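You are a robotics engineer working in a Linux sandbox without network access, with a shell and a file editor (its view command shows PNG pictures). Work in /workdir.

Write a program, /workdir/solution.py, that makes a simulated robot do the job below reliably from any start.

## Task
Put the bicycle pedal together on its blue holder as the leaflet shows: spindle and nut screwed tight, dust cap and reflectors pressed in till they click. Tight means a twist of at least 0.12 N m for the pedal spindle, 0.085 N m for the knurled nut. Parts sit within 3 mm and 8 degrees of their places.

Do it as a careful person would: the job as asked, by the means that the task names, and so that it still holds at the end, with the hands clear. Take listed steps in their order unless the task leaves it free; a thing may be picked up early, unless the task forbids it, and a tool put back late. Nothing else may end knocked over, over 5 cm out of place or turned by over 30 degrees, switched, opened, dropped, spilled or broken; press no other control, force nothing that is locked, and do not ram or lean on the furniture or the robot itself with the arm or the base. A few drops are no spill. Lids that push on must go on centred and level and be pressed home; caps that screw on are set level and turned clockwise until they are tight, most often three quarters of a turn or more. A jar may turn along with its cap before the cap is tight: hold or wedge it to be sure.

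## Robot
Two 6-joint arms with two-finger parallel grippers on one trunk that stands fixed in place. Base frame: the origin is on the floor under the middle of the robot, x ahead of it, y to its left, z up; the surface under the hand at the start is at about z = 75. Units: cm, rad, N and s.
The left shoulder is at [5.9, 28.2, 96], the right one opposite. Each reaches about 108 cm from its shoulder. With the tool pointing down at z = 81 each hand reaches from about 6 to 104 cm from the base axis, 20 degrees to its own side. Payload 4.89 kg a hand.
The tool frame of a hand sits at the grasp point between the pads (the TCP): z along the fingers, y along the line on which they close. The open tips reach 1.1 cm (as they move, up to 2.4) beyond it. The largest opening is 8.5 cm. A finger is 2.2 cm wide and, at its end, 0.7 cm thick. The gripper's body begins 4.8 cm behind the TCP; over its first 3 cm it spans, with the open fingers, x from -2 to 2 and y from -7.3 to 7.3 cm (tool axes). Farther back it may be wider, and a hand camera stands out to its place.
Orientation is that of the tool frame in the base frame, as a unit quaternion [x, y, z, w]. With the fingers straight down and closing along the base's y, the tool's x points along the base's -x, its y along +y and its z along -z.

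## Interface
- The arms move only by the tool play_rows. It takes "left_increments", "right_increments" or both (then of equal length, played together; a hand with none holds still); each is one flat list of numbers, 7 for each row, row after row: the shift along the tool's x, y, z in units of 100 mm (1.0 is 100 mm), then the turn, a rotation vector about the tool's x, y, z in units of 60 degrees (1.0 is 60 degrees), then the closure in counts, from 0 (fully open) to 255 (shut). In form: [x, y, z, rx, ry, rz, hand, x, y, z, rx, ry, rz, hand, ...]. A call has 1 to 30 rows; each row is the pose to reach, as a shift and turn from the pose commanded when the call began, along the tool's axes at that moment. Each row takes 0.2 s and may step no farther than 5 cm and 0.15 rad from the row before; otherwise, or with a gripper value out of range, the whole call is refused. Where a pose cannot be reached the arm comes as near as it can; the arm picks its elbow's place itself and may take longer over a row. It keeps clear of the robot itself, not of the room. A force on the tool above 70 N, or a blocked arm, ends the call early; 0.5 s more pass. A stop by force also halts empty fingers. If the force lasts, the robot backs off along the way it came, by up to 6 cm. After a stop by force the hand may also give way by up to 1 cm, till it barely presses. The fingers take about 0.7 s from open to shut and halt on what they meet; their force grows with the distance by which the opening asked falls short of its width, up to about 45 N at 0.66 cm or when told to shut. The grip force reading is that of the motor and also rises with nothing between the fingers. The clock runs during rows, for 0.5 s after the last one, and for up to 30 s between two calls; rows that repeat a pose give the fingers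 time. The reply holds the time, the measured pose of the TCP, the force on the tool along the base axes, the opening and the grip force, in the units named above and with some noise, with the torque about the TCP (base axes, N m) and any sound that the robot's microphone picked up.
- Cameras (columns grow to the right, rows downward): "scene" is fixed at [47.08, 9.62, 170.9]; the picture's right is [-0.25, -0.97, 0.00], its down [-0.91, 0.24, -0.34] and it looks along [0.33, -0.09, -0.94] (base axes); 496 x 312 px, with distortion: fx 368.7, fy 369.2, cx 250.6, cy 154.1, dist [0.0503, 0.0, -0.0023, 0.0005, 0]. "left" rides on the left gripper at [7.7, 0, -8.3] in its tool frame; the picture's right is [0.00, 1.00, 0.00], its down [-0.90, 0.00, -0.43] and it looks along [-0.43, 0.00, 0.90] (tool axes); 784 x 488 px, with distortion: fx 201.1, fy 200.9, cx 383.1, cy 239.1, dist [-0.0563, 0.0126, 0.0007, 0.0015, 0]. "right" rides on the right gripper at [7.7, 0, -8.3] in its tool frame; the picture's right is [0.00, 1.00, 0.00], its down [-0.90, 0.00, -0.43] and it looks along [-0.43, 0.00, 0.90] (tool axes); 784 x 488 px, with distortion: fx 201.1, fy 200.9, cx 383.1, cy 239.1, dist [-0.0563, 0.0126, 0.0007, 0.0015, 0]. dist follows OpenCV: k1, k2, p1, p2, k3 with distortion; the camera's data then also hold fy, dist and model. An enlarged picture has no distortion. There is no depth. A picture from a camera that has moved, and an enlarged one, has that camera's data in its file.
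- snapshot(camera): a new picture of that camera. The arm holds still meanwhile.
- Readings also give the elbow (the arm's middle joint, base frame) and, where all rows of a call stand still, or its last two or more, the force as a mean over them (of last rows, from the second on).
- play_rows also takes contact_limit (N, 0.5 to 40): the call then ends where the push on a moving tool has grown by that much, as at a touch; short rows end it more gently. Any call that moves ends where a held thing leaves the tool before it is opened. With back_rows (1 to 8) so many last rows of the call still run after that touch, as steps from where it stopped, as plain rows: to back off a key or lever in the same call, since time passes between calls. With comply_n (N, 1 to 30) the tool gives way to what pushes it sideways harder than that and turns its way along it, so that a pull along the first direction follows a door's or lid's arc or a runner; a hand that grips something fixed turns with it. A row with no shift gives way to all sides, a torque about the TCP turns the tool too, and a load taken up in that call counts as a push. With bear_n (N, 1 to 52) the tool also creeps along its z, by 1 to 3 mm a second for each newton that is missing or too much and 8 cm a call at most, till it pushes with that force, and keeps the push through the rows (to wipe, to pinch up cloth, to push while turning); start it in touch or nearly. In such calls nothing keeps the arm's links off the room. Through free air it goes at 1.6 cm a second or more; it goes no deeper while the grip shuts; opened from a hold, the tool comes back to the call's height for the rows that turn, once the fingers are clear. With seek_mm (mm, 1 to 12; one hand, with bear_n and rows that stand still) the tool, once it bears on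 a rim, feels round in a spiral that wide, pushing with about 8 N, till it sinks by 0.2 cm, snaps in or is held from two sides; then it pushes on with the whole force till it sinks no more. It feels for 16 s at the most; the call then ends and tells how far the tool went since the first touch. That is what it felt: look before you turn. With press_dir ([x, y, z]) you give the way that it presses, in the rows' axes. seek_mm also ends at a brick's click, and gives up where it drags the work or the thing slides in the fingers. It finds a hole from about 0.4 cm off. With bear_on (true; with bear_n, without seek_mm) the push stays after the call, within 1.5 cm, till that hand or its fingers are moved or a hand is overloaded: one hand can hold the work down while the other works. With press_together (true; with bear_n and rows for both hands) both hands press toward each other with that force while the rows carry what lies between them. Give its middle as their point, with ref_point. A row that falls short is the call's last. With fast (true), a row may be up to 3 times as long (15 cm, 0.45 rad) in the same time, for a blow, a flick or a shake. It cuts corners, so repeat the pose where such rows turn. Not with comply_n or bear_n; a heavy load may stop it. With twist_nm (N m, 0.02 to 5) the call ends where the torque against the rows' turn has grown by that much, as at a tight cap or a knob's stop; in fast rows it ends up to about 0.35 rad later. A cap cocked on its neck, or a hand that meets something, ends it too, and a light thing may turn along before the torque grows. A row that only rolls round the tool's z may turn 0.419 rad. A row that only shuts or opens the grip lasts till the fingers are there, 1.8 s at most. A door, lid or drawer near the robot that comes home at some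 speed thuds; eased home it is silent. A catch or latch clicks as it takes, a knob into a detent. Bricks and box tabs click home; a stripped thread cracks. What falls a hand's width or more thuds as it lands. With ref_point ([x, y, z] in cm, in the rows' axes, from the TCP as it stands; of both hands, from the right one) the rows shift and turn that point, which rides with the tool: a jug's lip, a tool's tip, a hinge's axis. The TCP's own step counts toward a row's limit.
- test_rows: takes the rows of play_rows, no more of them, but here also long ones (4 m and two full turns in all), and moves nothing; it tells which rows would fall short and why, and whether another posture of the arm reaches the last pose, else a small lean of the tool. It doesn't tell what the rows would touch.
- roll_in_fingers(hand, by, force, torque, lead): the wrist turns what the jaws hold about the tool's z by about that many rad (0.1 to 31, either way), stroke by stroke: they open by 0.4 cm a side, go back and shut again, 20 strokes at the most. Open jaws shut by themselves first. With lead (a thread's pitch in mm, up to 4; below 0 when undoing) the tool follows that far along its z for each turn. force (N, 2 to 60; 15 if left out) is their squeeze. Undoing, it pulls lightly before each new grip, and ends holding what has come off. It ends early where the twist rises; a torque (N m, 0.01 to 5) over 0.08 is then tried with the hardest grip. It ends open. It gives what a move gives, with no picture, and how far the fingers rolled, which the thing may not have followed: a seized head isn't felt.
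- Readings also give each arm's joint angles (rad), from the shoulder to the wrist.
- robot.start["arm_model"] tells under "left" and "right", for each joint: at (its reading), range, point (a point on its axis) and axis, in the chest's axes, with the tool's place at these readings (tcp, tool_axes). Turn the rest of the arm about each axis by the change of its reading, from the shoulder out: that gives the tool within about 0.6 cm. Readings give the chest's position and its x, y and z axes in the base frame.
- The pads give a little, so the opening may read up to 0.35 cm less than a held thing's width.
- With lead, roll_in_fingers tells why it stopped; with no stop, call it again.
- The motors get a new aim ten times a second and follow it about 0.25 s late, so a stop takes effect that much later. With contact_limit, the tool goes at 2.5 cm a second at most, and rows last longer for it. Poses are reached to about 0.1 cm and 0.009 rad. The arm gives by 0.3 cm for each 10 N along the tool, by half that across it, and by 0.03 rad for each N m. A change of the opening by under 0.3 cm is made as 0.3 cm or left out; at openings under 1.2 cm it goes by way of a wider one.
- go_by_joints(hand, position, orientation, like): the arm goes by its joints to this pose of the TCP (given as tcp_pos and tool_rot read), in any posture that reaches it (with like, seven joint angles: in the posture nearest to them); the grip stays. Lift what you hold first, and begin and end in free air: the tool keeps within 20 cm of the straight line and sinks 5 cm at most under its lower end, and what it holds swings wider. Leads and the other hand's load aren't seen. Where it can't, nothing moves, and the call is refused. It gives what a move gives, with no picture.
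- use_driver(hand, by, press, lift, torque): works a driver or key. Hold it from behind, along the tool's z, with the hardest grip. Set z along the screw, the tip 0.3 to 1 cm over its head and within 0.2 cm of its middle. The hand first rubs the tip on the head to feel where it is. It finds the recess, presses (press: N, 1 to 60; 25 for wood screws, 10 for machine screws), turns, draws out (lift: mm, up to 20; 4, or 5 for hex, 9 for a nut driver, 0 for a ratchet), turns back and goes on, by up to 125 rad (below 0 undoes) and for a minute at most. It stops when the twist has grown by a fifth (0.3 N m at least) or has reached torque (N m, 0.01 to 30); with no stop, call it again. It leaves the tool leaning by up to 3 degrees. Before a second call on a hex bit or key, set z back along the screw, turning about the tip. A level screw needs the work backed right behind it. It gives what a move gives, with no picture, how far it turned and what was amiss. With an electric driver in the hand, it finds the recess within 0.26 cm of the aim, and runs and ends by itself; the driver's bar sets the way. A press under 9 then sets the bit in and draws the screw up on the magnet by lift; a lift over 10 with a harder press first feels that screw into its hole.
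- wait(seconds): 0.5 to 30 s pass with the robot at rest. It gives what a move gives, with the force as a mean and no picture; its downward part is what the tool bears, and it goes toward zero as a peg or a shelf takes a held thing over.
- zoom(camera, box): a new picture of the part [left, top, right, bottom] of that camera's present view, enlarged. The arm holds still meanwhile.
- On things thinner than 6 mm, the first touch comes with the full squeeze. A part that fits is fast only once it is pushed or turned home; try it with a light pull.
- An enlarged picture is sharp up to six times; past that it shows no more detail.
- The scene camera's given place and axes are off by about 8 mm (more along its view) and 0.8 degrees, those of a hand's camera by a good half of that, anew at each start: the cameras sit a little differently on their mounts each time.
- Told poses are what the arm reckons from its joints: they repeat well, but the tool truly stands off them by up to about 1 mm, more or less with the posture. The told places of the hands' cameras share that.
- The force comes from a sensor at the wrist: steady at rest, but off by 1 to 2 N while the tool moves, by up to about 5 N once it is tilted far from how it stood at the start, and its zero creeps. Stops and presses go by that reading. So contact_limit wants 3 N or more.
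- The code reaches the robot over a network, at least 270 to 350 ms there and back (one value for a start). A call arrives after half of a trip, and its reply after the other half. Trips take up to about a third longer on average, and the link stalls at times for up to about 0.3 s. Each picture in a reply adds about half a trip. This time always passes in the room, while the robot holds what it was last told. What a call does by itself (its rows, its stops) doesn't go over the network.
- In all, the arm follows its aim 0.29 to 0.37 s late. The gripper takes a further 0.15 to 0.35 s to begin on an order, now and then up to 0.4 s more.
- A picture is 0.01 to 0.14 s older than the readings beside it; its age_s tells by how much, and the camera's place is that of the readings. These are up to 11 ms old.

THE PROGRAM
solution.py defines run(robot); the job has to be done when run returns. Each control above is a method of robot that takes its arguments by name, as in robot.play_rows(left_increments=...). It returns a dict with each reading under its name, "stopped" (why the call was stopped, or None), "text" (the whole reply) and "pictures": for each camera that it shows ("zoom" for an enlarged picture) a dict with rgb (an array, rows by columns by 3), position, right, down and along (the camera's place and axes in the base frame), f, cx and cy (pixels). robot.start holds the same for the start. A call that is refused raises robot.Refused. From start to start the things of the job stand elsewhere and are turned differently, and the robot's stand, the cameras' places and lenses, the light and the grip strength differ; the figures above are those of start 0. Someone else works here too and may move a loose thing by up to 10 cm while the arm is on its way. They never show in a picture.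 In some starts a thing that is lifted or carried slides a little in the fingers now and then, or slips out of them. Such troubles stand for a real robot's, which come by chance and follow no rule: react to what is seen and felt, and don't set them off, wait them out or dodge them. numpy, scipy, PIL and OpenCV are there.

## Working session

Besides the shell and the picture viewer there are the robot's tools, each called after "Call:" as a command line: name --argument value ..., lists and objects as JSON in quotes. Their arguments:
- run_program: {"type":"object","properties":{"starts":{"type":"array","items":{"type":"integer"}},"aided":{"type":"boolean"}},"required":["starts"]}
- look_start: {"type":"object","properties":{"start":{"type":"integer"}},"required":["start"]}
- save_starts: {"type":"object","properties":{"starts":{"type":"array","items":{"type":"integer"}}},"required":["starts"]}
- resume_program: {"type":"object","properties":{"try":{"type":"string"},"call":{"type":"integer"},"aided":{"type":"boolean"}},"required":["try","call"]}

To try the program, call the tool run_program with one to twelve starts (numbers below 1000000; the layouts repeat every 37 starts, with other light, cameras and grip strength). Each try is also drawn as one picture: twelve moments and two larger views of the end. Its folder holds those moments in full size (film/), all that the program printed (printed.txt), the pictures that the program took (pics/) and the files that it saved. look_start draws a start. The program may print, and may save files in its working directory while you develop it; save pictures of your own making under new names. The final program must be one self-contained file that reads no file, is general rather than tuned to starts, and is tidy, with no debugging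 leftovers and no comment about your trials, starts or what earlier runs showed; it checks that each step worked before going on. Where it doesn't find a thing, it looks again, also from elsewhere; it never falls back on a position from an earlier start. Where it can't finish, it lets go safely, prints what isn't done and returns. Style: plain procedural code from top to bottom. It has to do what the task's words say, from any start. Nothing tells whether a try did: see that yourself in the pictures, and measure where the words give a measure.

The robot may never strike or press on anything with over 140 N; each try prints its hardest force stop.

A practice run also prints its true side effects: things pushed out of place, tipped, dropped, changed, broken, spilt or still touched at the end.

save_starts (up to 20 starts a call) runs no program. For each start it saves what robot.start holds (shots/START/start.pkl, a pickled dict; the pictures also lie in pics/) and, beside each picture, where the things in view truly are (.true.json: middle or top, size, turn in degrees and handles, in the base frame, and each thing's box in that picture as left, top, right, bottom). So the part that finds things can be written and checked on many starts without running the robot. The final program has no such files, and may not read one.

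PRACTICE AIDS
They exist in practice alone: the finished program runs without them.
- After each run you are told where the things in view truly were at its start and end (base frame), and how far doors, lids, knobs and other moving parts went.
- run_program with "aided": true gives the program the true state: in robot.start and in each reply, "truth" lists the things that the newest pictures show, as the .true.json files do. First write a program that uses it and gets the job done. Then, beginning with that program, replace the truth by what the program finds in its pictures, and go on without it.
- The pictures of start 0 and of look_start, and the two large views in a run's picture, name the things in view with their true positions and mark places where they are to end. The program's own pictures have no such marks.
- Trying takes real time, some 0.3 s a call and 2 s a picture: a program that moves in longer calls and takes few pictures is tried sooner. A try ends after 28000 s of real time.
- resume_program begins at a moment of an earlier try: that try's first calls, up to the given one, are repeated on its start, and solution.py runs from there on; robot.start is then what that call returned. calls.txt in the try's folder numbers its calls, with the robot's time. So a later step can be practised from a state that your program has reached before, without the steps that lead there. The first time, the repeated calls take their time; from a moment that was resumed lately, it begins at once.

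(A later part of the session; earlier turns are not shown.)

Call:
run_program --starts '[0,2,4,5,9,11,13,14]' --aided true

```text
start 0: the program ran to its end; ended at 775 s after 374 calls; force stops 0; side effects: pd reflector1 is still touched; picture: runs/023_start0/film.png
truly, at the start (base frame, cm): seal ring middle [78.0, 26.0, 77.4], turned -90.0 degrees; large bearing middle [87.0, 33.0, 77.4], turned -90.0 degrees; spacer sleeve middle [92.5, 2.4, 78.7], turned -162.0 degrees; pedal body middle [92.3, -15.6, 79.2], turned 86.0 degrees; small bearing middle [78.0, -9.0, 77.4], turned -90.0 degrees; pedal spindle middle [87.0, 19.0, 82.0], turned -90.0 degrees; knurled nut middle [78.0, -17.0, 77.2], turned -90.0 degrees; dust cap middle [75.7, -31.9, 77.2], turned -161.0 degrees; pedal reflector middle [87.5, -26.0, 79.1], turned -90.0 degrees; pedal reflector middle [92.5, -26.0, 79.1], turned -90.0 degrees; pedal holder middle [84.0, 4.0, 78.0], turned -90.0 degrees; pedal project board middle [84.0, 4.0, 76.7], turned -90.0 degrees
truly, at the end (base frame, cm): pedal body middle [84.0, 4.0, 84.5], turned 90.0 degrees; pedal spindle middle [84.0, 4.1, 83.9], turned -60.0 degrees; dust cap middle [84.0, 4.0, 88.6], turned -161.0 degrees; pedal reflector middle [45.5, -47.9, 96.6], turned -90.0 degrees; pedal reflector middle [92.5, -26.0, 79.1], turned -90.0 degrees
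Stopped: the reflector 1 sits badly in the hand. Not done: first reflector, second reflector, last check of the body.

start 2: the program ran to its end; ended at 414 s after 206 calls; force stops 0; side effects: none; picture: runs/023_start2/film.png
truly, at the start (base frame, cm): seal ring middle [78.0, 26.0, 77.4], turned -90.0 degrees; large bearing middle [87.0, 33.0, 77.4], turned -90.0 degrees; spacer sleeve middle [96.1, 0.6, 78.7], turned 126.0 degrees; pedal body middle [99.9, -12.2, 79.2], turned 108.0 degrees; small bearing middle [78.0, -9.0, 77.4], turned -90.0 degrees; pedal spindle middle [87.0, 19.0, 82.0], turned -90.0 degrees; knurled nut middle [78.0, -17.0, 77.2], turned -90.0 degrees; dust cap middle [72.1, 4.4, 77.2], turned -85.0 degrees; pedal reflector middle [87.5, -26.0, 79.1], turned -90.0 degrees; pedal reflector middle [92.5, -26.0, 79.1], turned -90.0 degrees; pedal holder middle [84.0, 4.0, 78.0], turned -90.0 degrees
truly, at the end (base frame, cm): seal ring middle [84.1, 4.0, 81.2], turned -96.0 degrees; large bearing middle [84.1, 4.0, 81.8], turned -94.0 degrees; spacer sleeve middle [84.1, 4.0, 84.7], turned 167.0 degrees; pedal body middle [99.9, -12.2, 79.2], turned 108.0 degrees; small bearing middle [78.0, -9.0, 77.4], turned -90.0 degrees; pedal spindle middle [84.1, 4.0, 83.9], turned -57.0 degrees; knurled nut middle [78.0, -17.0, 77.2], turned -90.0 degrees; dust cap middle [72.1, 4.4, 77.2], turned -85.0 degrees; pedal reflector middle [87.5, -26.0, 79.1], turned -90.0 degrees; pedal reflector middle [92.5, -26.0, 79.1], turned -90.0 degrees
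Stopped: no hand can bring the body from where it is to its place. Not done: body, small bearing, nut, dust cap, body in line, first reflector, second reflector, last check of the body.

start 4: the program ran to its end; ended at 809 s after 413 calls; force stops 0; side effects: pd reflector1 is still touched; picture: runs/023_start4/film.png
truly, at the start (base frame, cm): seal ring middle [78.0, 26.0, 77.4], turned -90.0 degrees; large bearing middle [87.0, 33.0, 77.4], turned -90.0 degrees; spacer sleeve middle [92.8, 18.9, 78.7], turned 153.0 degrees; pedal body middle [96.1, -0.7, 79.2], turned -30.0 degrees; small bearing middle [78.0, -9.0, 77.4], turned -90.0 degrees; pedal spindle middle [87.0, 19.0, 82.0], turned -90.0 degrees; knurled nut middle [78.0, -17.0, 77.2], turned -90.0 degrees; dust cap middle [73.5, 1.0, 77.2], turned -106.0 degrees; pedal reflector middle [87.5, -26.0, 79.1], turned -90.0 degrees; pedal reflector middle [92.5, -26.0, 79.1], turned -90.0 degrees; pedal holder middle [84.0, 4.0, 78.0], turned -90.0 degrees; pedal project board middle [84.0, 4.0, 76.7], turned -90.0 degrees
truly, at the end (base frame, cm): pedal body middle [84.1, 3.9, 84.5], turned -90.0 degrees; pedal spindle middle [84.1, 3.9, 83.9], turned -66.0 degrees; dust cap middle [84.1, 3.9, 88.6], turned -109.0 degrees; pedal reflector middle [45.0, -48.0, 96.6], turned -90.0 degrees; pedal reflector middle [84.1, -0.5, 84.8], turned -90.0 degrees
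Stopped: the reflector 2 sits badly in the hand. Not done: second reflector, last check of the body.

start 5: the program ran to its end; ended at 1233 s after 693 calls; force stops 0; side effects: pd reflector1 is still touched; picture: runs/023_start5/film.png
truly, at the start (base frame, cm): seal ring middle [78.0, 31.0, 77.4], turned -90.0 degrees; large bearing middle [87.0, 38.0, 77.4], turned -90.0 degrees; spacer sleeve middle [94.5, 8.6, 78.7], turned 35.0 degrees; pedal body middle [92.9, -3.0, 79.2], turned -20.0 degrees; small bearing middle [78.0, -4.0, 77.4], turned -90.0 degrees; pedal spindle middle [87.0, 24.0, 82.0], turned -90.0 degrees; knurled nut middle [78.0, -12.0, 77.2], turned -90.0 degrees; dust cap middle [69.2, -16.7, 77.2], turned 97.0 degrees; pedal reflector middle [87.5, -21.0, 79.1], turned -90.0 degrees; pedal reflector middle [92.5, -21.0, 79.1], turned -90.0 degrees; pedal holder middle [84.0, 9.0, 78.0], turned -90.0 degrees; pedal project board middle [84.0, 9.0, 76.7], turned -90.0 degrees
truly, at the end (base frame, cm): pedal body middle [84.1, 9.0, 84.5], turned -84.0 degrees; pedal spindle middle [84.1, 9.0, 83.9], turned -59.0 degrees; dust cap middle [84.1, 9.0, 88.6], turned 105.0 degrees; pedal reflector middle [45.3, -47.9, 96.4], turned -90.0 degrees; pedal reflector middle [92.5, -21.0, 79.1], turned -90.0 degrees
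Stopped: the reflector 1 would not go onto its place. Not done: first reflector, second reflector, last check of the body.

start 9: the program ran to its end; ended at 804 s after 392 calls; force stops 0; side effects: pd reflector1 is still touched; picture: runs/023_start9/film.png
truly, at the start (base frame, cm): seal ring middle [78.0, 26.0, 77.4], turned -90.0 degrees; large bearing middle [87.0, 33.0, 77.4], turned -90.0 degrees; spacer sleeve middle [83.7, 25.2, 78.7], turned 54.0 degrees; pedal body middle [92.7, -14.0, 79.2], turned 126.0 degrees; small bearing middle [78.0, -9.0, 77.4], turned -90.0 degrees; pedal spindle middle [87.0, 19.0, 82.0], turned -90.0 degrees; knurled nut middle [78.0, -17.0, 77.2], turned -90.0 degrees; dust cap middle [69.2, -27.5, 77.2], turned -60.0 degrees; pedal reflector middle [87.5, -26.0, 79.1], turned -90.0 degrees; pedal reflector middle [92.5, -26.0, 79.1], turned -90.0 degrees
truly, at the end (base frame, cm): pedal body middle [84.1, 4.0, 84.5], turned -91.0 degrees; pedal spindle middle [84.1, 4.0, 83.9], turned -60.0 degrees; dust cap middle [84.1, 4.0, 88.6], turned -39.0 degrees; pedal reflector middle [45.6, -48.0, 96.2], turned -90.0 degrees; pedal reflector middle [92.5, -26.0, 79.1], turned -90.0 degrees
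Stopped: the reflector 1 sits badly in the hand. Not done: first reflector, second reflector, last check of the body.

start 11: the program ran to its end; ended at 748 s after 400 calls; force stops 0; side effects: pd reflector2 is still touched; picture: runs/023_start11/film.png
truly, at the start (base frame, cm): seal ring middle [78.0, 21.0, 77.4], turned -90.0 degrees; large bearing middle [87.0, 28.0, 77.4], turned -90.0 degrees; spacer sleeve middle [97.7, -10.2, 78.7], turned -68.0 degrees; pedal body middle [89.5, -22.8, 79.2], turned 31.0 degrees; small bearing middle [78.0, -14.0, 77.4], turned -90.0 degrees; pedal spindle middle [87.0, 14.0, 82.0], turned -90.0 degrees; knurled nut middle [78.0, -22.0, 77.2], turned -90.0 degrees; dust cap middle [76.7, -37.7, 77.2], turned -129.0 degrees; pedal reflector middle [87.5, -31.0, 79.1], turned -90.0 degrees; pedal reflector middle [92.5, -31.0, 79.1], turned -90.0 degrees; pedal holder middle [84.0, -1.0, 78.0], turned -90.0 degrees; pedal project board middle [84.0, -1.0, 76.7], turned -90.0 degrees
truly, at the end (base frame, cm): seal ring middle [84.1, -1.0, 81.2], turned -96.0 degrees; large bearing middle [84.1, -1.0, 81.8], turned -111.0 degrees; spacer sleeve middle [84.1, -1.0, 84.7], turned -89.0 degrees; pedal body middle [84.1, -1.0, 84.5], turned 89.0 degrees; small bearing middle [84.1, -1.0, 87.6], turned -115.0 degrees; pedal spindle middle [84.1, -1.0, 83.9], turned -80.0 degrees; knurled nut middle [84.1, -1.0, 88.5], turned -54.0 degrees; dust cap middle [84.1, -1.0, 88.6], turned -131.0 degrees; pedal reflector middle [84.0, -5.4, 84.8], turned -92.0 degrees; pedal reflector middle [45.5, -48.0, 96.5], turned -90.0 degrees
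Stopped: the reflector 2 sits badly in the hand. Not done: second reflector, last check of the body.

start 13: the program ran to its end; ended at 877 s after 438 calls; force stops 0; side effects: none; picture: runs/023_start13/film.png
truly, at the start (base frame, cm): seal ring middle [78.0, 21.0, 77.4], turned -90.0 degrees; large bearing middle [87.0, 28.0, 77.4], turned -90.0 degrees; spacer sleeve middle [90.6, 6.1, 78.7], turned -89.0 degrees; pedal body middle [95.3, -15.4, 79.2], turned -151.0 degrees; small bearing middle [78.0, -14.0, 77.4], turned -90.0 degrees; pedal spindle middle [87.0, 14.0, 82.0], turned -90.0 degrees; knurled nut middle [78.0, -22.0, 77.2], turned -90.0 degrees; dust cap middle [70.2, -14.4, 77.2], turned 44.0 degrees; pedal reflector middle [87.5, -31.0, 79.1], turned -90.0 degrees; pedal reflector middle [92.5, -31.0, 79.1], turned -90.0 degrees
truly, at the end (base frame, cm): pedal body middle [84.1, -1.1, 84.5], turned -90.0 degrees; pedal spindle middle [84.1, -1.1, 83.9], turned -81.0 degrees; dust cap middle [84.1, -1.1, 88.6], turned 44.0 degrees; pedal reflector middle [84.1, 3.3, 84.8], turned -90.0 degrees; pedal reflector middle [84.1, -5.6, 84.8], turned -90.0 degrees
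The pedal is assembled.

start 14: the program ran to its end; ended at 321 s after 152 calls; force stops 0; side effects: none; picture: runs/023_start14/film.png
truly, at the start (base frame, cm): seal ring middle [78.0, 26.0, 77.4], turned -90.0 degrees; large bearing middle [87.0, 33.0, 77.4], turned -90.0 degrees; spacer sleeve middle [99.2, 21.0, 78.7], turned 102.0 degrees; pedal body middle [98.6, -3.8, 79.2], turned -56.0 degrees; small bearing middle [78.0, -9.0, 77.4], turned -90.0 degrees; pedal spindle middle [87.0, 19.0, 82.0], turned -90.0 degrees; knurled nut middle [78.0, -17.0, 77.2], turned -90.0 degrees; dust cap middle [73.1, -5.3, 77.2], turned -168.0 degrees; pedal reflector middle [87.5, -26.0, 79.1], turned -90.0 degrees; pedal reflector middle [92.5, -26.0, 79.1], turned -90.0 degrees
truly, at the end (base frame, cm): seal ring middle [84.0, 3.9, 81.2], turned -89.0 degrees; large bearing middle [87.0, 33.0, 77.4], turned -90.0 degrees; spacer sleeve middle [99.2, 21.0, 78.7], turned 102.0 degrees; pedal body middle [98.6, -3.8, 79.2], turned -56.0 degrees; small bearing middle [78.0, -9.0, 77.4], turned -90.0 degrees; pedal spindle middle [84.0, 4.0, 83.9], turned -60.0 degrees; knurled nut middle [78.0, -17.0, 77.2], turned -90.0 degrees; dust cap middle [73.1, -5.3, 77.2], turned -168.0 degrees; pedal reflector middle [87.5, -26.0, 79.1], turned -90.0 degrees; pedal reflector middle [92.5, -26.0, 79.1], turned -90.0 degrees
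Stopped: no hand can bring the large bearing from where it is to its place. Not done: large bearing, sleeve, body, small bearing, nut, dust cap, body in line, first reflector, second reflector, last check of the body.
```

```bash
cd /workdir; grep -v -E "hunt|twist -?[0-9]" runs/023_start13/log.txt | cut -c1-230
```

```text
#0 t=0 ===== finding the parts
#3 t=5 holder 13 0.73 [84.45 -0.88 75.95]
#21 t=36 calibrated right 6 [ 0.09 -0.21 -0.37] [ 0.24 -0.21 -0.2 ] [83.99 -0.89 76.11  0.09] 1.18
#40 t=76 calibrated left 6 [ 0.03  0.12 -0.13] [ 0.11  0.01 -0.13] [84.03 -1.04 76.23  0.12] 0.8
#41 t=76    truth holder:[84.0, -1.0, 78.0] z76.2 y-90 t0
#41 t=76 ===== spindle
#41 t=76 plan spindle ('left', (0.0), 3, ([0., 0., 9.]), ([0. , 0. , 0.9]), 2.0) [87.12 13.89 76.83]
#44 t=114 sight spindle l 0.59 err (([-0.08, -0.01,  0.06]), 0, (-29.3)) 
#47 t=118 sight spindle l 0.57 err (([-0.09,  0.01,  0.06]), 0, (28.4)) 
#51 t=125 held spindle 0.54 [ 0.04 -0.01 -0.  ] free 0.44 [ 0.38  0.   -0.01] 11.6 true slide (([ 0.14, -0.01,  0.02]), 0, (28.4)) 
#52 t=125 tower left 0.94 [84.05 -1.02 76.14] 0.2 holder:[84.0, -1.0, 78.0] z76.2 y-90 t0
#54 t=132 set spindle (0, 0) foot 3.26 enough 3.45 [0.36 0.34 0.4 ]
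#56 t=137 twisted in spindle 3.24
#58 t=140 fitted spindle 0.54 [0.02 0.04 3.37] 135.8 spindle:[84.0, -1.0, 84.6] z79.4 y-136 t0
#58 t=140 strokes spindle ('left', 0, (90.0), (-150.0))
#64 t=152 tower left 0.88 [84.03 -1.02 76.19] 0.2 holder:[84.0, -1.0, 78.0] z76.2 y-90 t0
#67 t=162 stroke spindle 0.67 None
#72 t=175 stroke spindle 1.33 None
#77 t=188 stroke spindle 2.0 None
#81 t=199 stroke spindle 2.67 None
#85 t=219 stroke spindle 3.34 None
#90 t=235 stroke spindle 4.0 None
#95 t=247 stroke spindle 4.67 None
#100 t=261 stroke spindle 5.34 None
#105 t=273 stroke spindle 5.83 stopped in row 11 (left hand): the torque grew by the amount
#106 t=274 hex ('left', 30, (60.0), (-120.0))
#110 t=282 tower left 0.85 [84.11 -1.03 76.13] 0.1 holder:[84.0, -1.0, 78.0] z76.2 y-90 t0
#111 t=282 fitted spindle 0.52 [0.   0.   2.56] 144.7 spindle:[84.0, -1.0, 83.9] z78.6 y-64 t0
#135 t=315    truth spindle:[84.0, -1.0, 83.9] z78.6 y-81 t0 | holder:[84.0, -1.0, 78.0] z76.2 y-90 t0
#135 t=315 ===== seal ring
#135 t=315 plan seal ('left', (0.0), 25, ([0. , 0. , 0.2]), ([0. , 0. , 1.9]), 3.5) [77.97 20.88 77.23]
#139 t=322 sight seal l 0.86 err (([-0.07,  0.01,  0.04]), 0, (0.0)) 
#142 t=326 sight seal l 0.88 err (([-0.11,  0.02,  0.03]), 0, (0.0)) 
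#146 t=333 held seal 0.66 [0.04 0.02 0.  ] free 0.77 [-0.21 -0.01  0.34] -1.4 true slide (([ 0.13, -0.03,  0.01]), 1, (0.0)) 
#147 t=333 tower left 0.9 [84.11 -1.07 76.14] -0.1 holder:[84.0, -1.0, 78.0] z76.2 y-90 t0
#150 t=343 set seal (0, 0) foot 5.88 enough 5.1499999999999995 [-1.3  3.4 10.5]
#153 t=348 set seal ((-0.12), 0) foot 5.04 enough 5.1499999999999995 [-0.1  6.2  4.6]
#157 t=354 fitted seal 0.65 [-0.26  0.03  5.21] 89.9 seal:[84.0, -1.0, 81.2] z81.0 y-90 t0
#158 t=354    truth seal:[84.0, -1.0, 81.2] z81.0 y-90 t0 | spindle:[84.0, -1.1, 83.9] z78.6 y-81 t0 | holder:[84.0, -1.1, 78.0] z76.2 y-90 t0
#158 t=354 ===== large bearing
#158 t=354 plan large bearing ('left', (0.0), 20, ([0. , 0. , 0.4]), ([0. , 0. , 1.9]), 3.4000000000000004) [86.9  27.85 77.03]
#161 t=360 sight large bearing l 0.93 err (([-0.15, -0.01,  0.02]), 0, (0.0)) 
#164 t=364 sight large bearing l 0.92 err (([-0.14,  0.01,  0.02]), 0, (0.0)) 
#168 t=372 held large bearing 0.86 [ 0.08 -0.03 -0.  ] free 0.86 [ 0.06 -0.03  0.04] 0.2 true slide (([ 0.17, -0.06, -0.06]), 0, (0.0)) 
#169 t=372 tower left 0.86 [84.07 -1.1  76.15] -0.0 holder:[84.0, -1.1, 78.0] z76.2 y-90 t0
#171 t=380 set large bearing (0, 0) foot 5.83 enough 6.3 [1.17 0.83 0.7 ]
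#173 t=386 twisted in large bearing 5.35
#177 t=392 fitted large bearing 0.91 [ 0.11 -0.07  5.66] 90.0 large bearing:[84.0, -1.1, 82.3] z81.9 y-96 t1
#182 t=405 press large bearing 22 0.54 False
#183 t=407 press large bearing 29 0.31 False
#184 t=410 press large bearing 36 0.28 False
#185 t=412 press large bearing 43 0.26 False
#186 t=415 press large bearing 50 0.05 False
#186 t=415 pressed large bearing ('left', (0.0), 25) 0.05 False
#188 t=418    text ['stopped in row 1 (left hand): the held thing left the tool; the commanded pose is now the measured one']
#190 t=420    truth seal:[84.1, -1.1, 81.2] z81.0 y-98 t0 | large bearing:[84.0, -1.1, 81.8] z81.4 y-96 t0 | holder:[84.1, -1.1, 78.0] z76.2 y-90 t0
#190 t=420 ===== sleeve
#190 t=420 plan sleeve ('left', (-10.0), 10, ([0., 0., 4.]), ([0. , 0. , 1.2]), 2.5999999999999996) [90.69  6.02 76.23]
#194 t=426 sight sleeve l 0.76 err (([-0.06,  0.01,  0.01]), 0, (0.0)) 
#197 t=430 sight sleeve l 0.82 err (([-0.06,  0.04,  0.01]), 0, (0.0)) 
#201 t=436 held sleeve 0.66 [-0.01 -0.06 -0.  ] free 0.66 [-0.01 -0.06 -0.01] -0.3 true slide (([ 0.09, -0.1 , -0.06]), 0, (-0.0)) 
#202 t=436 tower left 0.94 [84.1  -1.14 76.14] -0.0 holder:[84.1, -1.1, 78.0] z76.2 y-90 t0
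#204 t=444 set sleeve (0, 0) foot 6.09 enough 6.35 [-0.2  1.1  7. ]
#208 t=448 fitted sleeve 0.38 [-0.12  0.08  6.23] 90.0 sleeve:[84.0, -1.1, 84.7] z82.2 y-79 t0
#209 t=448    truth large bearing:[84.0, -1.1, 81.8] z81.4 y-96 t0 | sleeve:[84.0, -1.1, 84.7] z82.2 y-79 t0 | holder:[84.1, -1.1, 78.0] z76.2 y-90 t0
#209 t=448 ===== body
#209 t=448 plan body ('right', (28.779094955388416), 15, ([0. , 0. , 5.1]), ([0. , 0. , 1.4]), 4.0) [ 95.35 -15.48  76.23]
#213 t=460 sight body r 0.51 err (([-0.09,  0.07, -0.04]), 0, (0.7)) 
#216 t=464 sight body r 0.47 err (([-0.06,  0.05, -0.04]), 0, (0.5)) 
#220 t=472 held body 0.47 [-0.03 -0.08 -0.  ] free 0.49 [ 0.01 -0.08 -0.05] 0.1 true slide (([ 0.09, -0.02, -0.09]), 0, (-0.1)) 
#221 t=472 tower right 0.74 [84.06 -1.   76.12] -0.1 holder:[84.1, -1.1, 78.0] z76.2 y-90 t0
#223 t=480 set body (0, 0) foot 5.29 enough 5.6499999999999995 [-0.7  0.2  5.4]
#227 t=486 fitted body 0.55 [-0.08  0.02  5.36] 90.3 body:[84.0, -1.1, 84.6] z81.5 y-90 t0
#228 t=486    truth sleeve:[84.0, -1.1, 84.7] z82.2 y-79 t0 | body:[84.0, -1.1, 84.6] z81.5 y-90 t0 | holder:[84.1, -1.1, 78.0] z76.2 y-90 t0
#228 t=486 ===== small bearing
#228 t=486 plan small bearing ('right', (0.0), 0, ([0.  , 0.  , 0.45]), ([0., 0., 2.]), 3.0) [ 78.12 -13.9   76.91]
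#231 t=494 sight small bearing r 0.93 err (([-0.03,  0.07, -0.09]), 0, (0.0)) 
#234 t=498 sight small bearing r 0.92 err (([-0.05,  0.07, -0.09]), 0, (0.0)) 
#238 t=505 held small bearing 0.92 [0.09 0.03 0.  ] free 0.92 [0.07 0.03 0.03] 0.3 true slide (([ 0.12, -0.03, -0.11]), 0, (0.0)) 
#239 t=505 tower right 0.81 [84.04 -0.99 76.02] -0.3 holder:[84.1, -1.1, 78.0] z76.2 y-90 t0
#239 t=505 fitted body 0.42 [-0.04  0.01  5.3 ] 90.2 body:[84.0, -1.1, 84.6] z81.5 y-90 t0
#241 t=509 set small bearing (0, 0) foot 12.77 enough 12.84 [-0.71  0.18  0.5 ]
#243 t=515 twisted in small bearing 12.29
#247 t=520 fitted small bearing 0.93 [ 0.03 -0.   12.34] 89.7 small bearing:[84.1, -1.1, 88.8] z88.4 y-115 t1
#252 t=530 press small bearing 22 0.62 False
#253 t=533 press small bearing 29 0.07 False
#254 t=536 press small bearing 36 0.06 False
#254 t=536 pressed small bearing ('right', (0.0), 0) 0.06 False
#258 t=540    truth body:[84.0, -1.1, 84.6] z81.5 y-90 t0 | small bearing:[84.1, -1.1, 87.6] z87.1 y-116 t0 | holder:[84.1, -1.1, 78.0] z76.2 y-90 t0
#258 t=540 ===== nut
#258 t=540 plan nut ('right', (0.0), 0, ([0. , 0. , 0.6]), ([0., 0., 2.]), 2.9) [ 77.99 -21.92  76.71]
#262 t=546 sight nut r 0.68 err (([-0.03,  0.07, -0.05]), 0, (0.0)) 
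#265 t=550 sight nut r 0.71 err (([-0.03,  0.09, -0.05]), 0, (0.0)) 
#269 t=557 held nut 0.68 [-0.04 -0.   -0.  ] free 0.68 [-0.27  0.    0.22] -4.5 true slide (([ 0.04, -0.03, -0.13]), 0, (0.0)) 
#270 t=557 tower right 0.83 [84.06 -0.98 76.02] -0.3 holder:[84.1, -1.1, 78.0] z76.2 y-90 t0
#270 t=557 fitted body 0.4 [-0.01  0.    5.3 ] 90.1 body:[84.0, -1.1, 84.6] z81.5 y-90 t0
#270 t=557 fitted body 0.4 [-0.01  0.    5.3 ] 90.1 body:[84.0, -1.1, 84.6] z81.5 y-90 t0
#272 t=564 set nut (0, 0) foot 12.69 enough 12.8 [-0.33  0.42  0.6 ]
#274 t=569 twisted in nut 12.67
#277 t=572 fitted nut 0.61 [-0.07  0.02 12.78] 89.7 nut:[84.1, -1.1, 89.2] z88.8 y-114 t0
#277 t=572 strokes nut ('right', 0, (90.0), (-150.0))
#281 t=580 tower right 0.64 [84.07 -1.04 76.11] -0.2 holder:[84.1, -1.1, 78.0] z76.2 y-90 t0
#281 t=580 fitted body 0.46 [-0.01  0.03  5.3 ] 90.4 body:[84.0, -1.1, 84.6] z81.5 y-90 t0
#285 t=591 stroke nut 0.67 None
#290 t=604 stroke nut 1.33 None
#295 t=616 stroke nut 2.0 None
#300 t=629 stroke nut 2.67 None
#305 t=642 stroke nut 3.33 None
#310 t=654 stroke nut 4.0 None
#315 t=667 stroke nut 4.67 None
#320 t=680 stroke nut 5.33 None
#325 t=692 stroke nut 5.82 stopped in row 10 (right hand): the torque grew by the amoun
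#348 t=730 pressed nut ('right', (0.0), 0) 0.05 False
#350 t=731    truth small bearing:[84.1, -1.1, 87.6] z87.1 y-116 t0 | nut:[84.1, -1.1, 88.5] z88.1 y-55 t0 | holder:[84.1, -1.1, 78.0] z76.2 y-90 t0
#350 t=731 ===== dust cap
#350 t=731 plan cap ('right', (0.0), 0, ([0.  , 0.  , 1.25]), ([0. , 0. , 1.8]), 3.8) [ 70.21 -14.31  76.11]
#353 t=736 sight cap r 0.81 err (([-0.07,  0.06, -0.1 ]), 0, (0.0)) 
#356 t=740 sight cap r 0.85 err (([-0.05,  0.07, -0.1 ]), 0, (0.0)) 
#360 t=746 held cap 0.70 [ 0.   -0.01 -0.  ] free 0.74 [-0.06 -0.01  0.07] -0.6 true slide (([ 0.06, -0.12, -0.1 ]), 0, (0.0)) 
#361 t=746 tower right 0.86 [84.06 -1.02 75.99] -0.5 holder:[84.1, -1.1, 78.0] z76.2 y-90 t0
#361 t=746 fitted body 0.4 [0.02 0.01 5.3 ] 90.3 body:[84.1, -1.1, 84.5] z81.5 y-90 t0
#361 t=746 fitted body 0.4 [0.02 0.01 5.3 ] 90.3 body:[84.1, -1.1, 84.5] z81.5 y-90 t0
#363 t=754 set cap (0, 0) foot 11.6 enough 11.9 [-0.7 -0.2  1.1]
#366 t=757 fitted cap 0.74 [ 0.1   0.08 11.54] 89.5 cap:[84.1, -1.1, 88.7] z87.7 y44 t0
#372 t=768    text ['heard: snap']
#372 t=768 press cap 20 0.07 True
#372 t=768 pressed cap ('right', (0.0), 0) 0.07 True
#375 t=771    truth nut:[84.1, -1.1, 88.5] z88.1 y-55 t0 | cap:[84.1, -1.1, 88.6] z87.6 y44 t0 | holder:[84.1, -1.1, 78.0] z76.2 y-90 t0
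#375 t=771 ===== body in line
#378 t=775 tower right 0.84 [84.09 -1.02 76.02] -0.3 holder:[84.1, -1.1, 78.0] z76.2 y-90 t0
#378 t=775 fitted body 0.43 [0.03 0.01 5.3 ] 90.4 body:[84.1, -1.1, 84.5] z81.5 y-90 t0
#378 t=775 body yaw error -0.7
#379 t=775    truth nut:[84.1, -1.1, 88.5] z88.1 y-55 t0 | cap:[84.1, -1.1, 88.6] z87.6 y44 t0 | holder:[84.1, -1.1, 78.0] z76.2 y-90 t0
#379 t=775 ===== first reflector
#379 t=775 plan reflector 1 ('right', (-5.289914829763575), 0, ([0. , 0. , 4.3]), ([0. , 0. , 1.8]), 1.2) [ 92.42 -30.72  76.51]
#382 t=780 sight reflector 1 r 0.63 err (([ 0.08,  0.09, -0.1 ]), 0, (-0.7)) 
#385 t=785 sight reflector 1 r 0.73 err (([ 0.08,  0.06, -0.1 ]), 0, (-0.2)) 
#389 t=792 held reflector 1 0.70 [-0.06 -0.01 -0.  ] free 0.76 [-0.55 -0.01  0.58] -6.5 true slide (([-0.08, -0.05, -0.08]), 1, (0.5)) 
#390 t=792 tower right 0.87 [84.06 -1.   76.07] -0.2 holder:[84.1, -1.1, 78.0] z76.2 y-90 t0
#390 t=792 fitted body 0.45 [0.02 0.01 5.3 ] 90.3 body:[84.1, -1.1, 84.5] z81.5 y-90 t0
#392 t=798 set reflector 1 (0, 0) foot 7.5 enough 9.0 [-0.4 -0.3 -0.1]
#395 t=801 fitted reflector 1 0.68 [ 0.17 -4.4   6.06] 90.3 reflector:[84.2, -5.5, 84.9] z82.4 y-89 t0
#400 t=812    text ['heard: snap']
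#400 t=812 press reflector 1 15 -0.06 True
#400 t=812 pressed reflector 1 ('right', (0.30823910669977295), 0) -0.06 True
#403 t=814    truth cap:[84.1, -1.2, 88.6] z87.6 y45 t1 | reflector:[87.5, -31.0, 79.1] z76.6 y-90 t0 | reflector:[84.2, -5.5, 84.7] z82.2 y-89 t1 | holder:[84.1, -1.1, 78.0] z76.2 y-90 t0
#403 t=814 ===== second reflector
#403 t=814 plan reflector 2 ('right', (-3.4900727945275776), 6, ([0. , 0. , 4.3]), ([0. , 0. , 1.8]), 1.2) [ 87.43 -30.68  76.51]
#407 t=820 sight reflector 2 r 0.64 err (([ 0.08,  0.06, -0.1 ]), 0, (-0.4)) 
#410 t=825 sight reflector 2 r 0.70 err (([ 0.11,  0.08, -0.1 ]), 0, (0.1)) 
#414 t=832 held reflector 2 0.70 [-0.06  0.08  0.  ] free 0.76 [-0.28  0.08 -0.06] -4.2 true slide (([-0.14, -0.04, -0.09]), 1, (0.1)) 
#415 t=832 tower right 0.76 [84.06 -0.97 76.13] -0.9 holder:[84.1, -1.1, 78.0] z76.2 y-90 t0
#415 t=832 fitted body 0.38 [ 0.01 -0.02  5.3 ] 90.9 body:[84.1, -1.1, 84.6] z81.4 y-89 t1
#415 t=832 fitted body 0.38 [ 0.01 -0.02  5.3 ] 90.9 body:[84.1, -1.1, 84.6] z81.4 y-89 t1
#417 t=841 set reflector 2 (0, 0) foot 7.5 enough 9.0 [-0.3 -0.1 -0.3]
#420 t=844 fitted reflector 2 0.27 [-0.59  4.36  7.31] 90.9 reflector:[84.1, 3.3, 84.9] z82.4 y-90 t0
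#423 t=848 tower right 0.85 [84.1  -1.   76.03] -0.3 holder:[84.1, -1.1, 78.0] z76.2 y-90 t0
#423 t=848 fitted body 0.41 [ 0.03 -0.03  5.3 ] 90.4 body:[84.1, -1.1, 84.5] z81.5 y-90 t0
#424 t=848 fitted reflector 2 0.69 [0.15 4.48 6.06] 90.4 reflector:[84.1, 3.3, 84.9] z82.4 y-90 t0
#428 t=860 tower left 0.85 [84.12 -1.1  76.26] -0.3 holder:[84.1, -1.1, 78.0] z76.2 y-90 t0
#428 t=860 fitted body 0.52 [0.02 0.03 5.3 ] 90.5 body:[84.1, -1.1, 84.5] z81.5 y-90 t0
#430 t=864    text ['heard: snap']
#430 t=864 pressed reflector 2 ('left', (0.4355119885138947), 0) 0.19 True
#432 t=866    truth reflector:[84.1, 3.3, 84.8] z82.3 y-90 t0 | reflector:[84.1, -5.6, 84.8] z82.3 y-90 t0 | holder:[84.1, -1.1, 78.0] z76.2 y-90 t0
#432 t=866 ===== last check of the body
#436 t=871 tower left 0.89 [84.1  -1.14 76.13] -0.1 holder:[84.1, -1.1, 78.0] z76.2 y-90 t0
#436 t=871 fitted body 0.44 [-0.03  0.    5.3 ] 90.0 body:[84.1, -1.1, 84.5] z81.5 y-90 t0
#436 t=871 body yaw error -0.1
#437 t=871    truth reflector:[84.1, 3.3, 84.8] z82.3 y-90 t0 | reflector:[84.1, -5.6, 84.8] z82.3 y-90 t0 | holder:[84.1, -1.1, 78.0] z76.2 y-90 t0
```

```bash
cd /workdir; for s in 0 2 4 5 9 11 14; do echo "== $s"; grep -E " held |LOST|OFF" runs/023_start$s/log.txt | sed 's/true slide//; s/[()]//g; s/t=[0-9]* held//' | cut -c1-130 | head -18; done
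```

```text
== 0
#51  spindle 0.51 [-0.03  0.02  0.  ] free 0.58 [-0.07  0.02  0.25] 1.8  [ 0.04, -0.05, -0.01], 0, 29.4 
#130  seal 0.74 [-0.02  0.09 -0.  ] free 0.80 [-0.3   0.07  0.35] -1.9  [ 0.04,  0.05, -0.01], 1, 0.0 
#148  large bearing 0.88 [-0.09  0.   -0.  ] free 0.88 [-0.15  0.01  0.08] 0.1  [-0.01,  0.  ,  0.08], 0, -0.0 
#178  sleeve 0.65 [-0.02  0.03  0.  ] free 0.64 [-0.07  0.02  0.11] 1.5  [-0.01, -0.06,  0.01], 0, -0.0 
#197  body 0.48 [-0.02 -0.03 -0.  ] free 0.53 [ 0.02 -0.02 -0.12] -0.1  [ 0.01, -0.07, -0.03], 0, 0.3 
#215  small bearing 0.92 [ 0.01  0.08 -0.  ] free 0.92 [-0.03  0.08  0.05] 0.0  [0.02, 0.02, 0.11], 0, 0.0 
#248  nut 0.64 [ 0.02 -0.05  0.  ] free 0.66 [ 0.05 -0.05 -0.05] -3.4  [ 0.07, -0.14,  0.03], 0, 0.0 
#337  cap 0.71 [-0.05 -0.04  0.  ] free 0.71 [-0.07 -0.04  0.02] -0.5  [-0.1 , -0.05, -0.01], 0, 0.0 
#371  reflector 1 0.53 [-0.05 -0.03 -0.  ] free 0.69 [-0.64 -0.04  0.9 ] -7.6  [-0.17, -0.07,  0.05], 0, 0.3 
== 2
#51  spindle 0.51 [-0.04 -0.03 -0.  ] free 0.56 [-0.13 -0.01  0.4 ] 1.9  [ 0.18, -0.03,  0.06], 0, -29.5 
#147  seal 0.67 [0.   0.02 0.  ] free 0.74 [-0.16  0.03  0.21] -1.2  [ 0.16, -0.01,  0.12], 1, 0.0 
#164  large bearing 0.90 [ 0.02  0.01 -0.  ] free 0.91 [-0.01  0.02  0.04] -0.2  [ 0.16, -0.05,  0.09], 0, 0.0 
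#194  sleeve 0.49 [-0.04  0.08  0.  ] free 0.64 [-0.12  0.08  0.23] 1.8  [ 0.12, -0.02,  0.13], 0, 0.0 
== 4
#51  spindle 0.51 [ 0.06 -0.11 -0.  ] free 0.56 [-0.03 -0.12  0.39] 1.6  [ 0.12, -0.03,  0.19], 0, 27.6 
#135  seal 0.61 [-0.02 -0.05 -0.  ] free 0.73 [-0.27 -0.08  0.36] -1.0  [ 0.03, -0.03,  0.19], 1, -0.0 
#153  large bearing 0.84 [ 0.02 -0.1   0.  ] free 0.84 [-0.   -0.11  0.04] 0.5  [ 0.02, -0.04,  0.16], 0, -0.0 
#174 t=383    text ['stopped in row 1 left hand: the held thing left the tool; the commanded pose is now the measured one']
#186  sleeve 0.72 [-0.03 -0.11  0.  ] free 0.75 [-0.33 -0.1   0.71] 5.4  [-0.12,  0.02,  0.3 ], 1, 0.0 SLID
#208  body 0.25 [ 0.05 -0.07 -0.  ] free 0.31 [-0.16 -0.1   0.7 ] 12.7  [ 0.13, -0.01,  0.25], 1, -3.6 
#225  small bearing 0.92 [ 0.05 -0.13  0.  ] free 0.91 [ 0.15 -0.12 -0.12] 1.4  [-0.06, -0.08,  0.22], 0, 0.0 
#256  nut 0.64 [ 0.08 -0.03 -0.  ] free 0.66 [ 0.1  -0.04 -0.05] -3.6  [ 0.1 , -0.02,  0.04], 0, -0.0 
#345  cap 0.68 [ 0.   -0.09  0.  ] free 0.74 [-0.06 -0.1   0.07] -0.8  [-0.07, -0.01,  0.23], 0, 0.0 
#385  reflector 1 0.66 [-0.03  0.05  0.  ] free 0.75 [-0.65  0.04  0.94] -10.2  [-0.1 , -0.  , -0.01], 0, 0.4 
#410  reflector 2 0.59 [-0.06  0.02 -0.  ] free 0.73 [-0.73  0.02  1.  ] -14.7  [-0.06, -0.04,  0.04], 0, 0.3 
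== 5
#49  spindle 0.47 [ 0.03 -0.07  0.  ] free 0.53 [-0.13 -0.07  0.55] 2.1  [-0.02,  0.04, -0.03], 0, -23.5 
#135  seal 0.60 [-0.05 -0.02  0.  ] free 0.70 [-0.34 -0.05  0.38] -0.8  [ 0.04,  0.02, -0.01], 1, -0.0 
#156  large bearing 0.84 [ 0.03  0.01 -0.  ] free 0.84 [-0.07  0.    0.14] 0.2  [-0.07,  0.03,  0.01], 0, -0.0 
#187  sleeve 0.64 [ 0.01 -0.08 -0.  ] free 0.76 [-0.12 -0.07  0.27] 1.5  [-0.07,  0.06,  0.08], 0, 0.0 
#204  body 0.30 [-0.07 -0.01  0.  ] free 0.29 [ 0.53 -0.02  0.3 ] 6.2  [-0.  ,  0.06,  0.12], 1, -0.7 
#221  small bearing 0.89 [ 0.04 -0.01 -0.  ] free 0.91 [-0.05 -0.02  0.11] -0.0  [-0.11, -0.  ,  0.09], 0, -0.0 
#252  nut 0.69 [0.1  0.03 0.  ] free 0.73 [ 0.09  0.03 -0.01] -3.0  [-0.07, -0.01,  0.1 ], 1, -0.0 
#350  cap 0.50 [ 0.11 -0.02 -0.  ] free 0.77 [ 0.01 -0.03  0.17] -0.5  [0.06, 0.02, 0.11], 0, -0.0 
#381  reflector 1 0.52 [-0.02 -0.04  0.  ] free 0.71 [-0.41  0.    0.52] 0.8  [-0.06, -0.06,  0.11], 1, -0.3 
#407  reflector 1 0.73 [-0.03 -0.02  0.  ] free 0.75 [ 0.01 -0.03 -0.11] -0.9  [ 0.35, -0.01, -0.46], 1, 0.0 SLID
#433  reflector 1 0.65 [ 0.06 -0.01 -0.  ] free 0.61 [-0.42 -0.02  0.88] -14.1  [ 0.45, -0.03, -0.46], 0, -0.2 SLID
#459  reflector 1 0.71 [-0.03  0.02  0.  ] free 0.73 [-0.41  0.02  0.73] -9.2  [ 0.3 , -0.01, -0.49], 0, 0.3 SLID
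#485  reflector 1 0.70 [-0.01 -0.03 -0.  ] free 0.70 [-0.36 -0.03  0.66] -9.6  [ 0.38, -0.05, -0.43], 0, 0.3 SLID
#511  reflector 1 0.70 [ 0.05 -0.   -0.  ] free 0.69 [-0.49 -0.    1.09] -12.6  [ 0.44, -0.04, -0.46], 0, 0.0 SLID
#537  reflector 1 0.71 [0. 0. 0.] free 0.69 [-0.46  0.01  0.89] -11.4  [ 0.37, -0.04, -0.43], 1, -0.1 SLID
#563  reflector 1 0.69 [-0.01  0.02 -0.  ] free 0.71 [-0.5   0.01  0.92] -15.4  [ 0.34, -0.04, -0.47], 0, -0.0 SLID
#589  reflector 1 0.69 [-0.  0.  0.] free 0.63 [-0.53 -0.    1.02] -14.7  [ 0.36, -0.04, -0.5 ], 0, 0.1 SLID
#615  reflector 1 0.65 [ 0.03 -0.01  0.  ] free 0.65 [-0.45 -0.03  0.89] -15.5  [ 0.32, -0.03, -0.48], 1, -0.3 SLID
== 9
#44 t=109 sight spindle l 0.57 err [-0.14,  0.21,  0.27], 0, 28.0 OFF
#47 t=114 sight spindle l 0.65 err [-0.16,  0.24,  0.27], 0, 27.3 OFF
#51  spindle 0.40 [-0.1   0.05  0.  ] free 0.45 [-0.3   0.02  0.41] -0.7  [ 0.2 , -0.06,  0.22], 0, 27.2 SLID
#133  seal 0.55 [ 0.04 -0.01  0.  ] free 0.70 [-0.19  0.01  0.31] -0.7  [ 0.2 , -0.18,  0.19], 0, 0.0 SLID
#153 t=334 sight large bearing l 0.91 err [-0.1 ,  0.23,  0.25], 0, 0.0 OFF
#156 t=338 sight large bearing l 0.91 err [-0.12,  0.23,  0.24], 0, 0.0 OFF
#160  large bearing 0.89 [-0.01  0.02 -0.  ] free 0.89 [-0.07  0.01  0.07] -0.2  [ 0.29, -0.13,  0.14], 0, -0.0 SLID
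#189  sleeve 0.38 [0.01 0.06 0.  ] free 0.52 [-0.25  0.03  0.52] 3.0  [ 0.12, -0.21,  0.29], 0, 0.0 SLID
#216  body 0.38 [-0.11 -0.01  0.  ] free 0.38 [-0.05 -0.01 -0.06] 0.1  [ 0.04, -0.01, -0.04], 0, 0.2 
#227 t=478 sight small bearing l 0.93 err [-0.2 ,  0.2 ,  0.24], 0, 0.0 OFF
#230 t=482 sight small bearing l 0.92 err [-0.18,  0.22,  0.24], 0, 0.0 OFF
#234  small bearing 0.92 [-0.01  0.04  0.  ] free 0.92 [-0.04  0.04  0.03] -0.2  [ 0.22, -0.07,  0.21], 0, -0.0 SLID
#250 t=519    text ['stopped in row 1 left hand: the held thing left the tool; the commanded pose is now the measured one']
#264  nut 0.57 [ 0.01  0.01 -0.  ] free 0.57 [-0.26  0.01  0.31] -1.9  [-0.  , -0.  ,  0.14], 0, -0.0 
#356  cap 0.61 [ 0.02 -0.03 -0.  ] free 0.68 [-0.08 -0.02  0.17] -0.6  [-0.04,  0.02,  0.17], 0, 0.0 
#389  reflector 1 0.54 [-0.03 -0.05 -0.  ] free 0.66 [-0.71 -0.03  0.91] -7.4  [-0.18, -0.02,  0.12], 1, 0.2 
== 11
#53  spindle 0.51 [ 0.01 -0.12 -0.  ] free 0.39 [ 0.4  -0.1  -0.38] 9.0  [ 0.13, -0.1 ,  0.09], 0, -28.7 
#139  seal 0.68 [-0.04 -0.06  0.  ] free 0.75 [-0.28 -0.05  0.32] -1.5  [ 0.12, -0.02,  0.08], 0, 0.0 
#157  large bearing 0.89 [ 0.01 -0.11  0.  ] free 0.89 [-0.01 -0.11  0.02] 0.1  [ 0.14, -0.1 ,  0.05], 0, 0.0 
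#172 t=354    text ['stopped in row 2 left hand: the held thing left the tool; the commanded pose is now the measured one']
#186  sleeve 0.56 [-0.01  0.09  0.  ] free 0.59 [-0.12  0.06  0.28] 4.9  [0.07, 0.01, 0.05], 0, 0.0 
#204  body 0.59 [ 0.06  0.01 -0.  ] free 0.61 [ 0.05  0.02 -0.05] -0.4  [0.11, 0.06, 0.09], 0, -0.2 
#224  small bearing 0.91 [-0.01  0.04 -0.  ] free 0.92 [-0.07  0.04  0.08] 0.0  [0.05, 0.01, 0.11], 1, 0.0 
#255  nut 0.68 [ 0.02 -0.02  0.  ] free 0.71 [-0.07 -0.02  0.06] -4.5  [ 0.02, -0.02,  0.05], 0, 0.0 
#340  cap 0.54 [ 0.03  0.04 -0.  ] free 0.72 [-0.1   0.04  0.12] -0.9  [-0.03, -0.04,  0.15], 0, 0.0 
#372  reflector 1 0.73 [-0.16  0.03  0.  ] free 0.79 [-0.45  0.02  0.64] 1.1  [-0.05, -0.08,  0.12], 1, -0.1 
#397  reflector 2 0.55 [-0.1   0.06  0.  ] free 0.68 [-0.76  0.05  1.05] -7.4  [-0.09, -0.  ,  0.13], 0, 0.4 
== 14
#59  spindle 0.54 [0.08 0.   0.  ] free 0.56 [-0.05  0.    0.48] 2.0  [ 0.07,  0.09, -0.01], 0, -29.8 
#142  seal 0.65 [-0.05 -0.06 -0.  ] free 0.73 [-0.26 -0.04  0.26] -0.6  [-0.02,  0.05, -0.07], 0, -0.0 
```

```bash
cd /workdir; grep -v -E "twist -?[0-9]|stroke " runs/023_start14/log.txt | cut -c1-200 | tail -32; echo; grep -v -E "twist -?[0-9]|stroke " runs/023_start2/log.txt | cut -c1-200 | tail -8; grep "hunt body" runs/023_start2/log.txt
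```

```text
#44 t=104 hunt large bearing nothing
#46 t=107 hunt large bearing nothing
#48 t=109 hunt large bearing 15 0.30 [ 3.6  28.95  0.  ] up 1.0 err (([ 0.57, -0.11, -0.78]), 0, 0) | other 0.00 [ 2.12 31.01  1.1 ] 
#49 t=109    truth holder:[84.0, 4.0, 78.0] z76.2 y-90 t0
#49 t=109 ===== spindle
#49 t=109 plan spindle ('left', (0.0), 0, ([0., 0., 9.]), ([0. , 0. , 0.9]), 2.0) [87.03 19.15 76.8 ]
#52 t=114 sight spindle l 0.54 err (([-0.02, -0.03,  0.05]), 0, (-28.3)) 
#55 t=118 sight spindle l 0.56 err (([-0.05, -0.03,  0.05]), 0, (-29.6)) 
#59 t=124 held spindle 0.54 [0.08 0.   0.  ] free 0.56 [-0.05  0.    0.48] 2.0 true slide (([ 0.07,  0.09, -0.01]), 0, (-29.8)) 
#60 t=124 tower left 0.82 [83.95  3.94 76.16] -0.0 holder:[84.0, 4.0, 78.0] z76.2 y-90 t0
#62 t=129 set spindle (0, 0) foot 3.25 enough 3.45 [1.01 0.34 1.3 ]
#64 t=135 twisted in spindle 3.23
#66 t=137 fitted spindle 0.53 [0.02 0.03 3.31] 95.4 spindle:[84.0, 4.0, 84.6] z79.4 y-115 t0
#66 t=137 strokes spindle ('left', 0, (90.0), (-150.0))
#70 t=145 tower left 0.77 [83.98  3.93 76.18] -0.1 holder:[84.0, 4.0, 78.0] z76.2 y-90 t0
#109 t=254 hex ('left', 30, (80.0), (-130.0))
#113 t=262 tower left 0.77 [83.9   3.84 76.21] -0.2 holder:[84.0, 4.0, 78.0] z76.2 y-90 t0
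#114 t=262 fitted spindle 0.53 [0.   0.   2.56] 107.2 spindle:[84.0, 4.0, 83.9] z78.6 y-41 t0
#131 t=285    truth spindle:[84.0, 4.0, 83.9] z78.6 y-60 t0 | holder:[84.0, 4.0, 78.0] z76.2 y-90 t0
#131 t=285 ===== seal ring
#131 t=285 plan seal ('left', (0.0), 25, ([0. , 0. , 0.2]), ([0. , 0. , 1.9]), 3.5) [78.   25.89 77.22]
#135 t=292 sight seal l 0.87 err (([-0.01, -0.02, -0.01]), 0, (0.0)) 
#138 t=296 sight seal l 0.86 err (([-0.04, -0.02, -0.01]), 0, (0.0)) 
#142 t=302 held seal 0.65 [-0.05 -0.06 -0.  ] free 0.73 [-0.26 -0.04  0.26] -0.6 true slide (([-0.02,  0.05, -0.07]), 0, (-0.0)) 
#143 t=302 tower left 0.81 [84.03  3.9  76.1 ] -0.2 holder:[84.0, 4.0, 78.0] z76.2 y-90 t0
#145 t=310 set seal (0, 0) foot 4.94 enough 5.1499999999999995 [-1.4  0.6  8. ]
#149 t=315 fitted seal 0.63 [-0.29  0.01  5.3 ] 89.8 seal:[84.0, 3.9, 81.2] z81.0 y-89 t0
#150 t=315    truth seal:[84.0, 3.9, 81.2] z81.0 y-89 t0 | spindle:[84.0, 4.0, 83.9] z78.6 y-60 t0 | holder:[84.0, 4.0, 78.0] z76.2 y-90 t0
#150 t=315 ===== large bearing
#150 t=315 plan large bearing None [87.57 32.89 76.22]
#150 t=315 STOPPED no hand can bring the large bearing from where it is to its place
#151 t=315    truth seal:[84.0, 3.9, 81.2] z81.0 y-89 t0 | spindle:[84.0, 4.0, 83.9] z78.6 y-60 t0 | holder:[84.0, 4.0, 78.0] z76.2 y-90 t0

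#198 t=400 set sleeve (0, 0) foot 9.15 enough 6.35 [3.6 0.3 1.9]
#200 t=404 set sleeve ((0.12), 0) foot 6.06 enough 6.35 [ 6.5 -0.1  1.4]
#203 t=408 fitted sleeve 0.5 [ 0.05 -0.04  5.94] 89.6 sleeve:[84.1, 4.0, 84.7] z82.2 y167 t0
#204 t=408    truth large bearing:[84.1, 4.0, 81.8] z81.4 y-94 t0 | sleeve:[84.1, 4.0, 84.7] z82.2 y167 t0 | holder:[84.1, 4.0, 78.0] z76.2 y-90 t0
#204 t=408 ===== body
#204 t=408 plan body None [ 99.79 -12.06  76.2 ]
#204 t=408 STOPPED no hand can bring the body from where it is to its place
#205 t=408    truth large bearing:[84.1, 4.0, 81.8] z81.4 y-94 t0 | sleeve:[84.1, 4.0, 84.7] z82.2 y167 t0 | holder:[84.1, 4.0, 78.0] z76.2 y-90 t0
#40 t=74 hunt body 37 0.61 [ 15.67 -16.14  -0.11] up 1.0 err (([-0.11,  0.14,  0.05]), 0, 2) | other 0.31 [ 17.58 -13.26   0.  ] 
```

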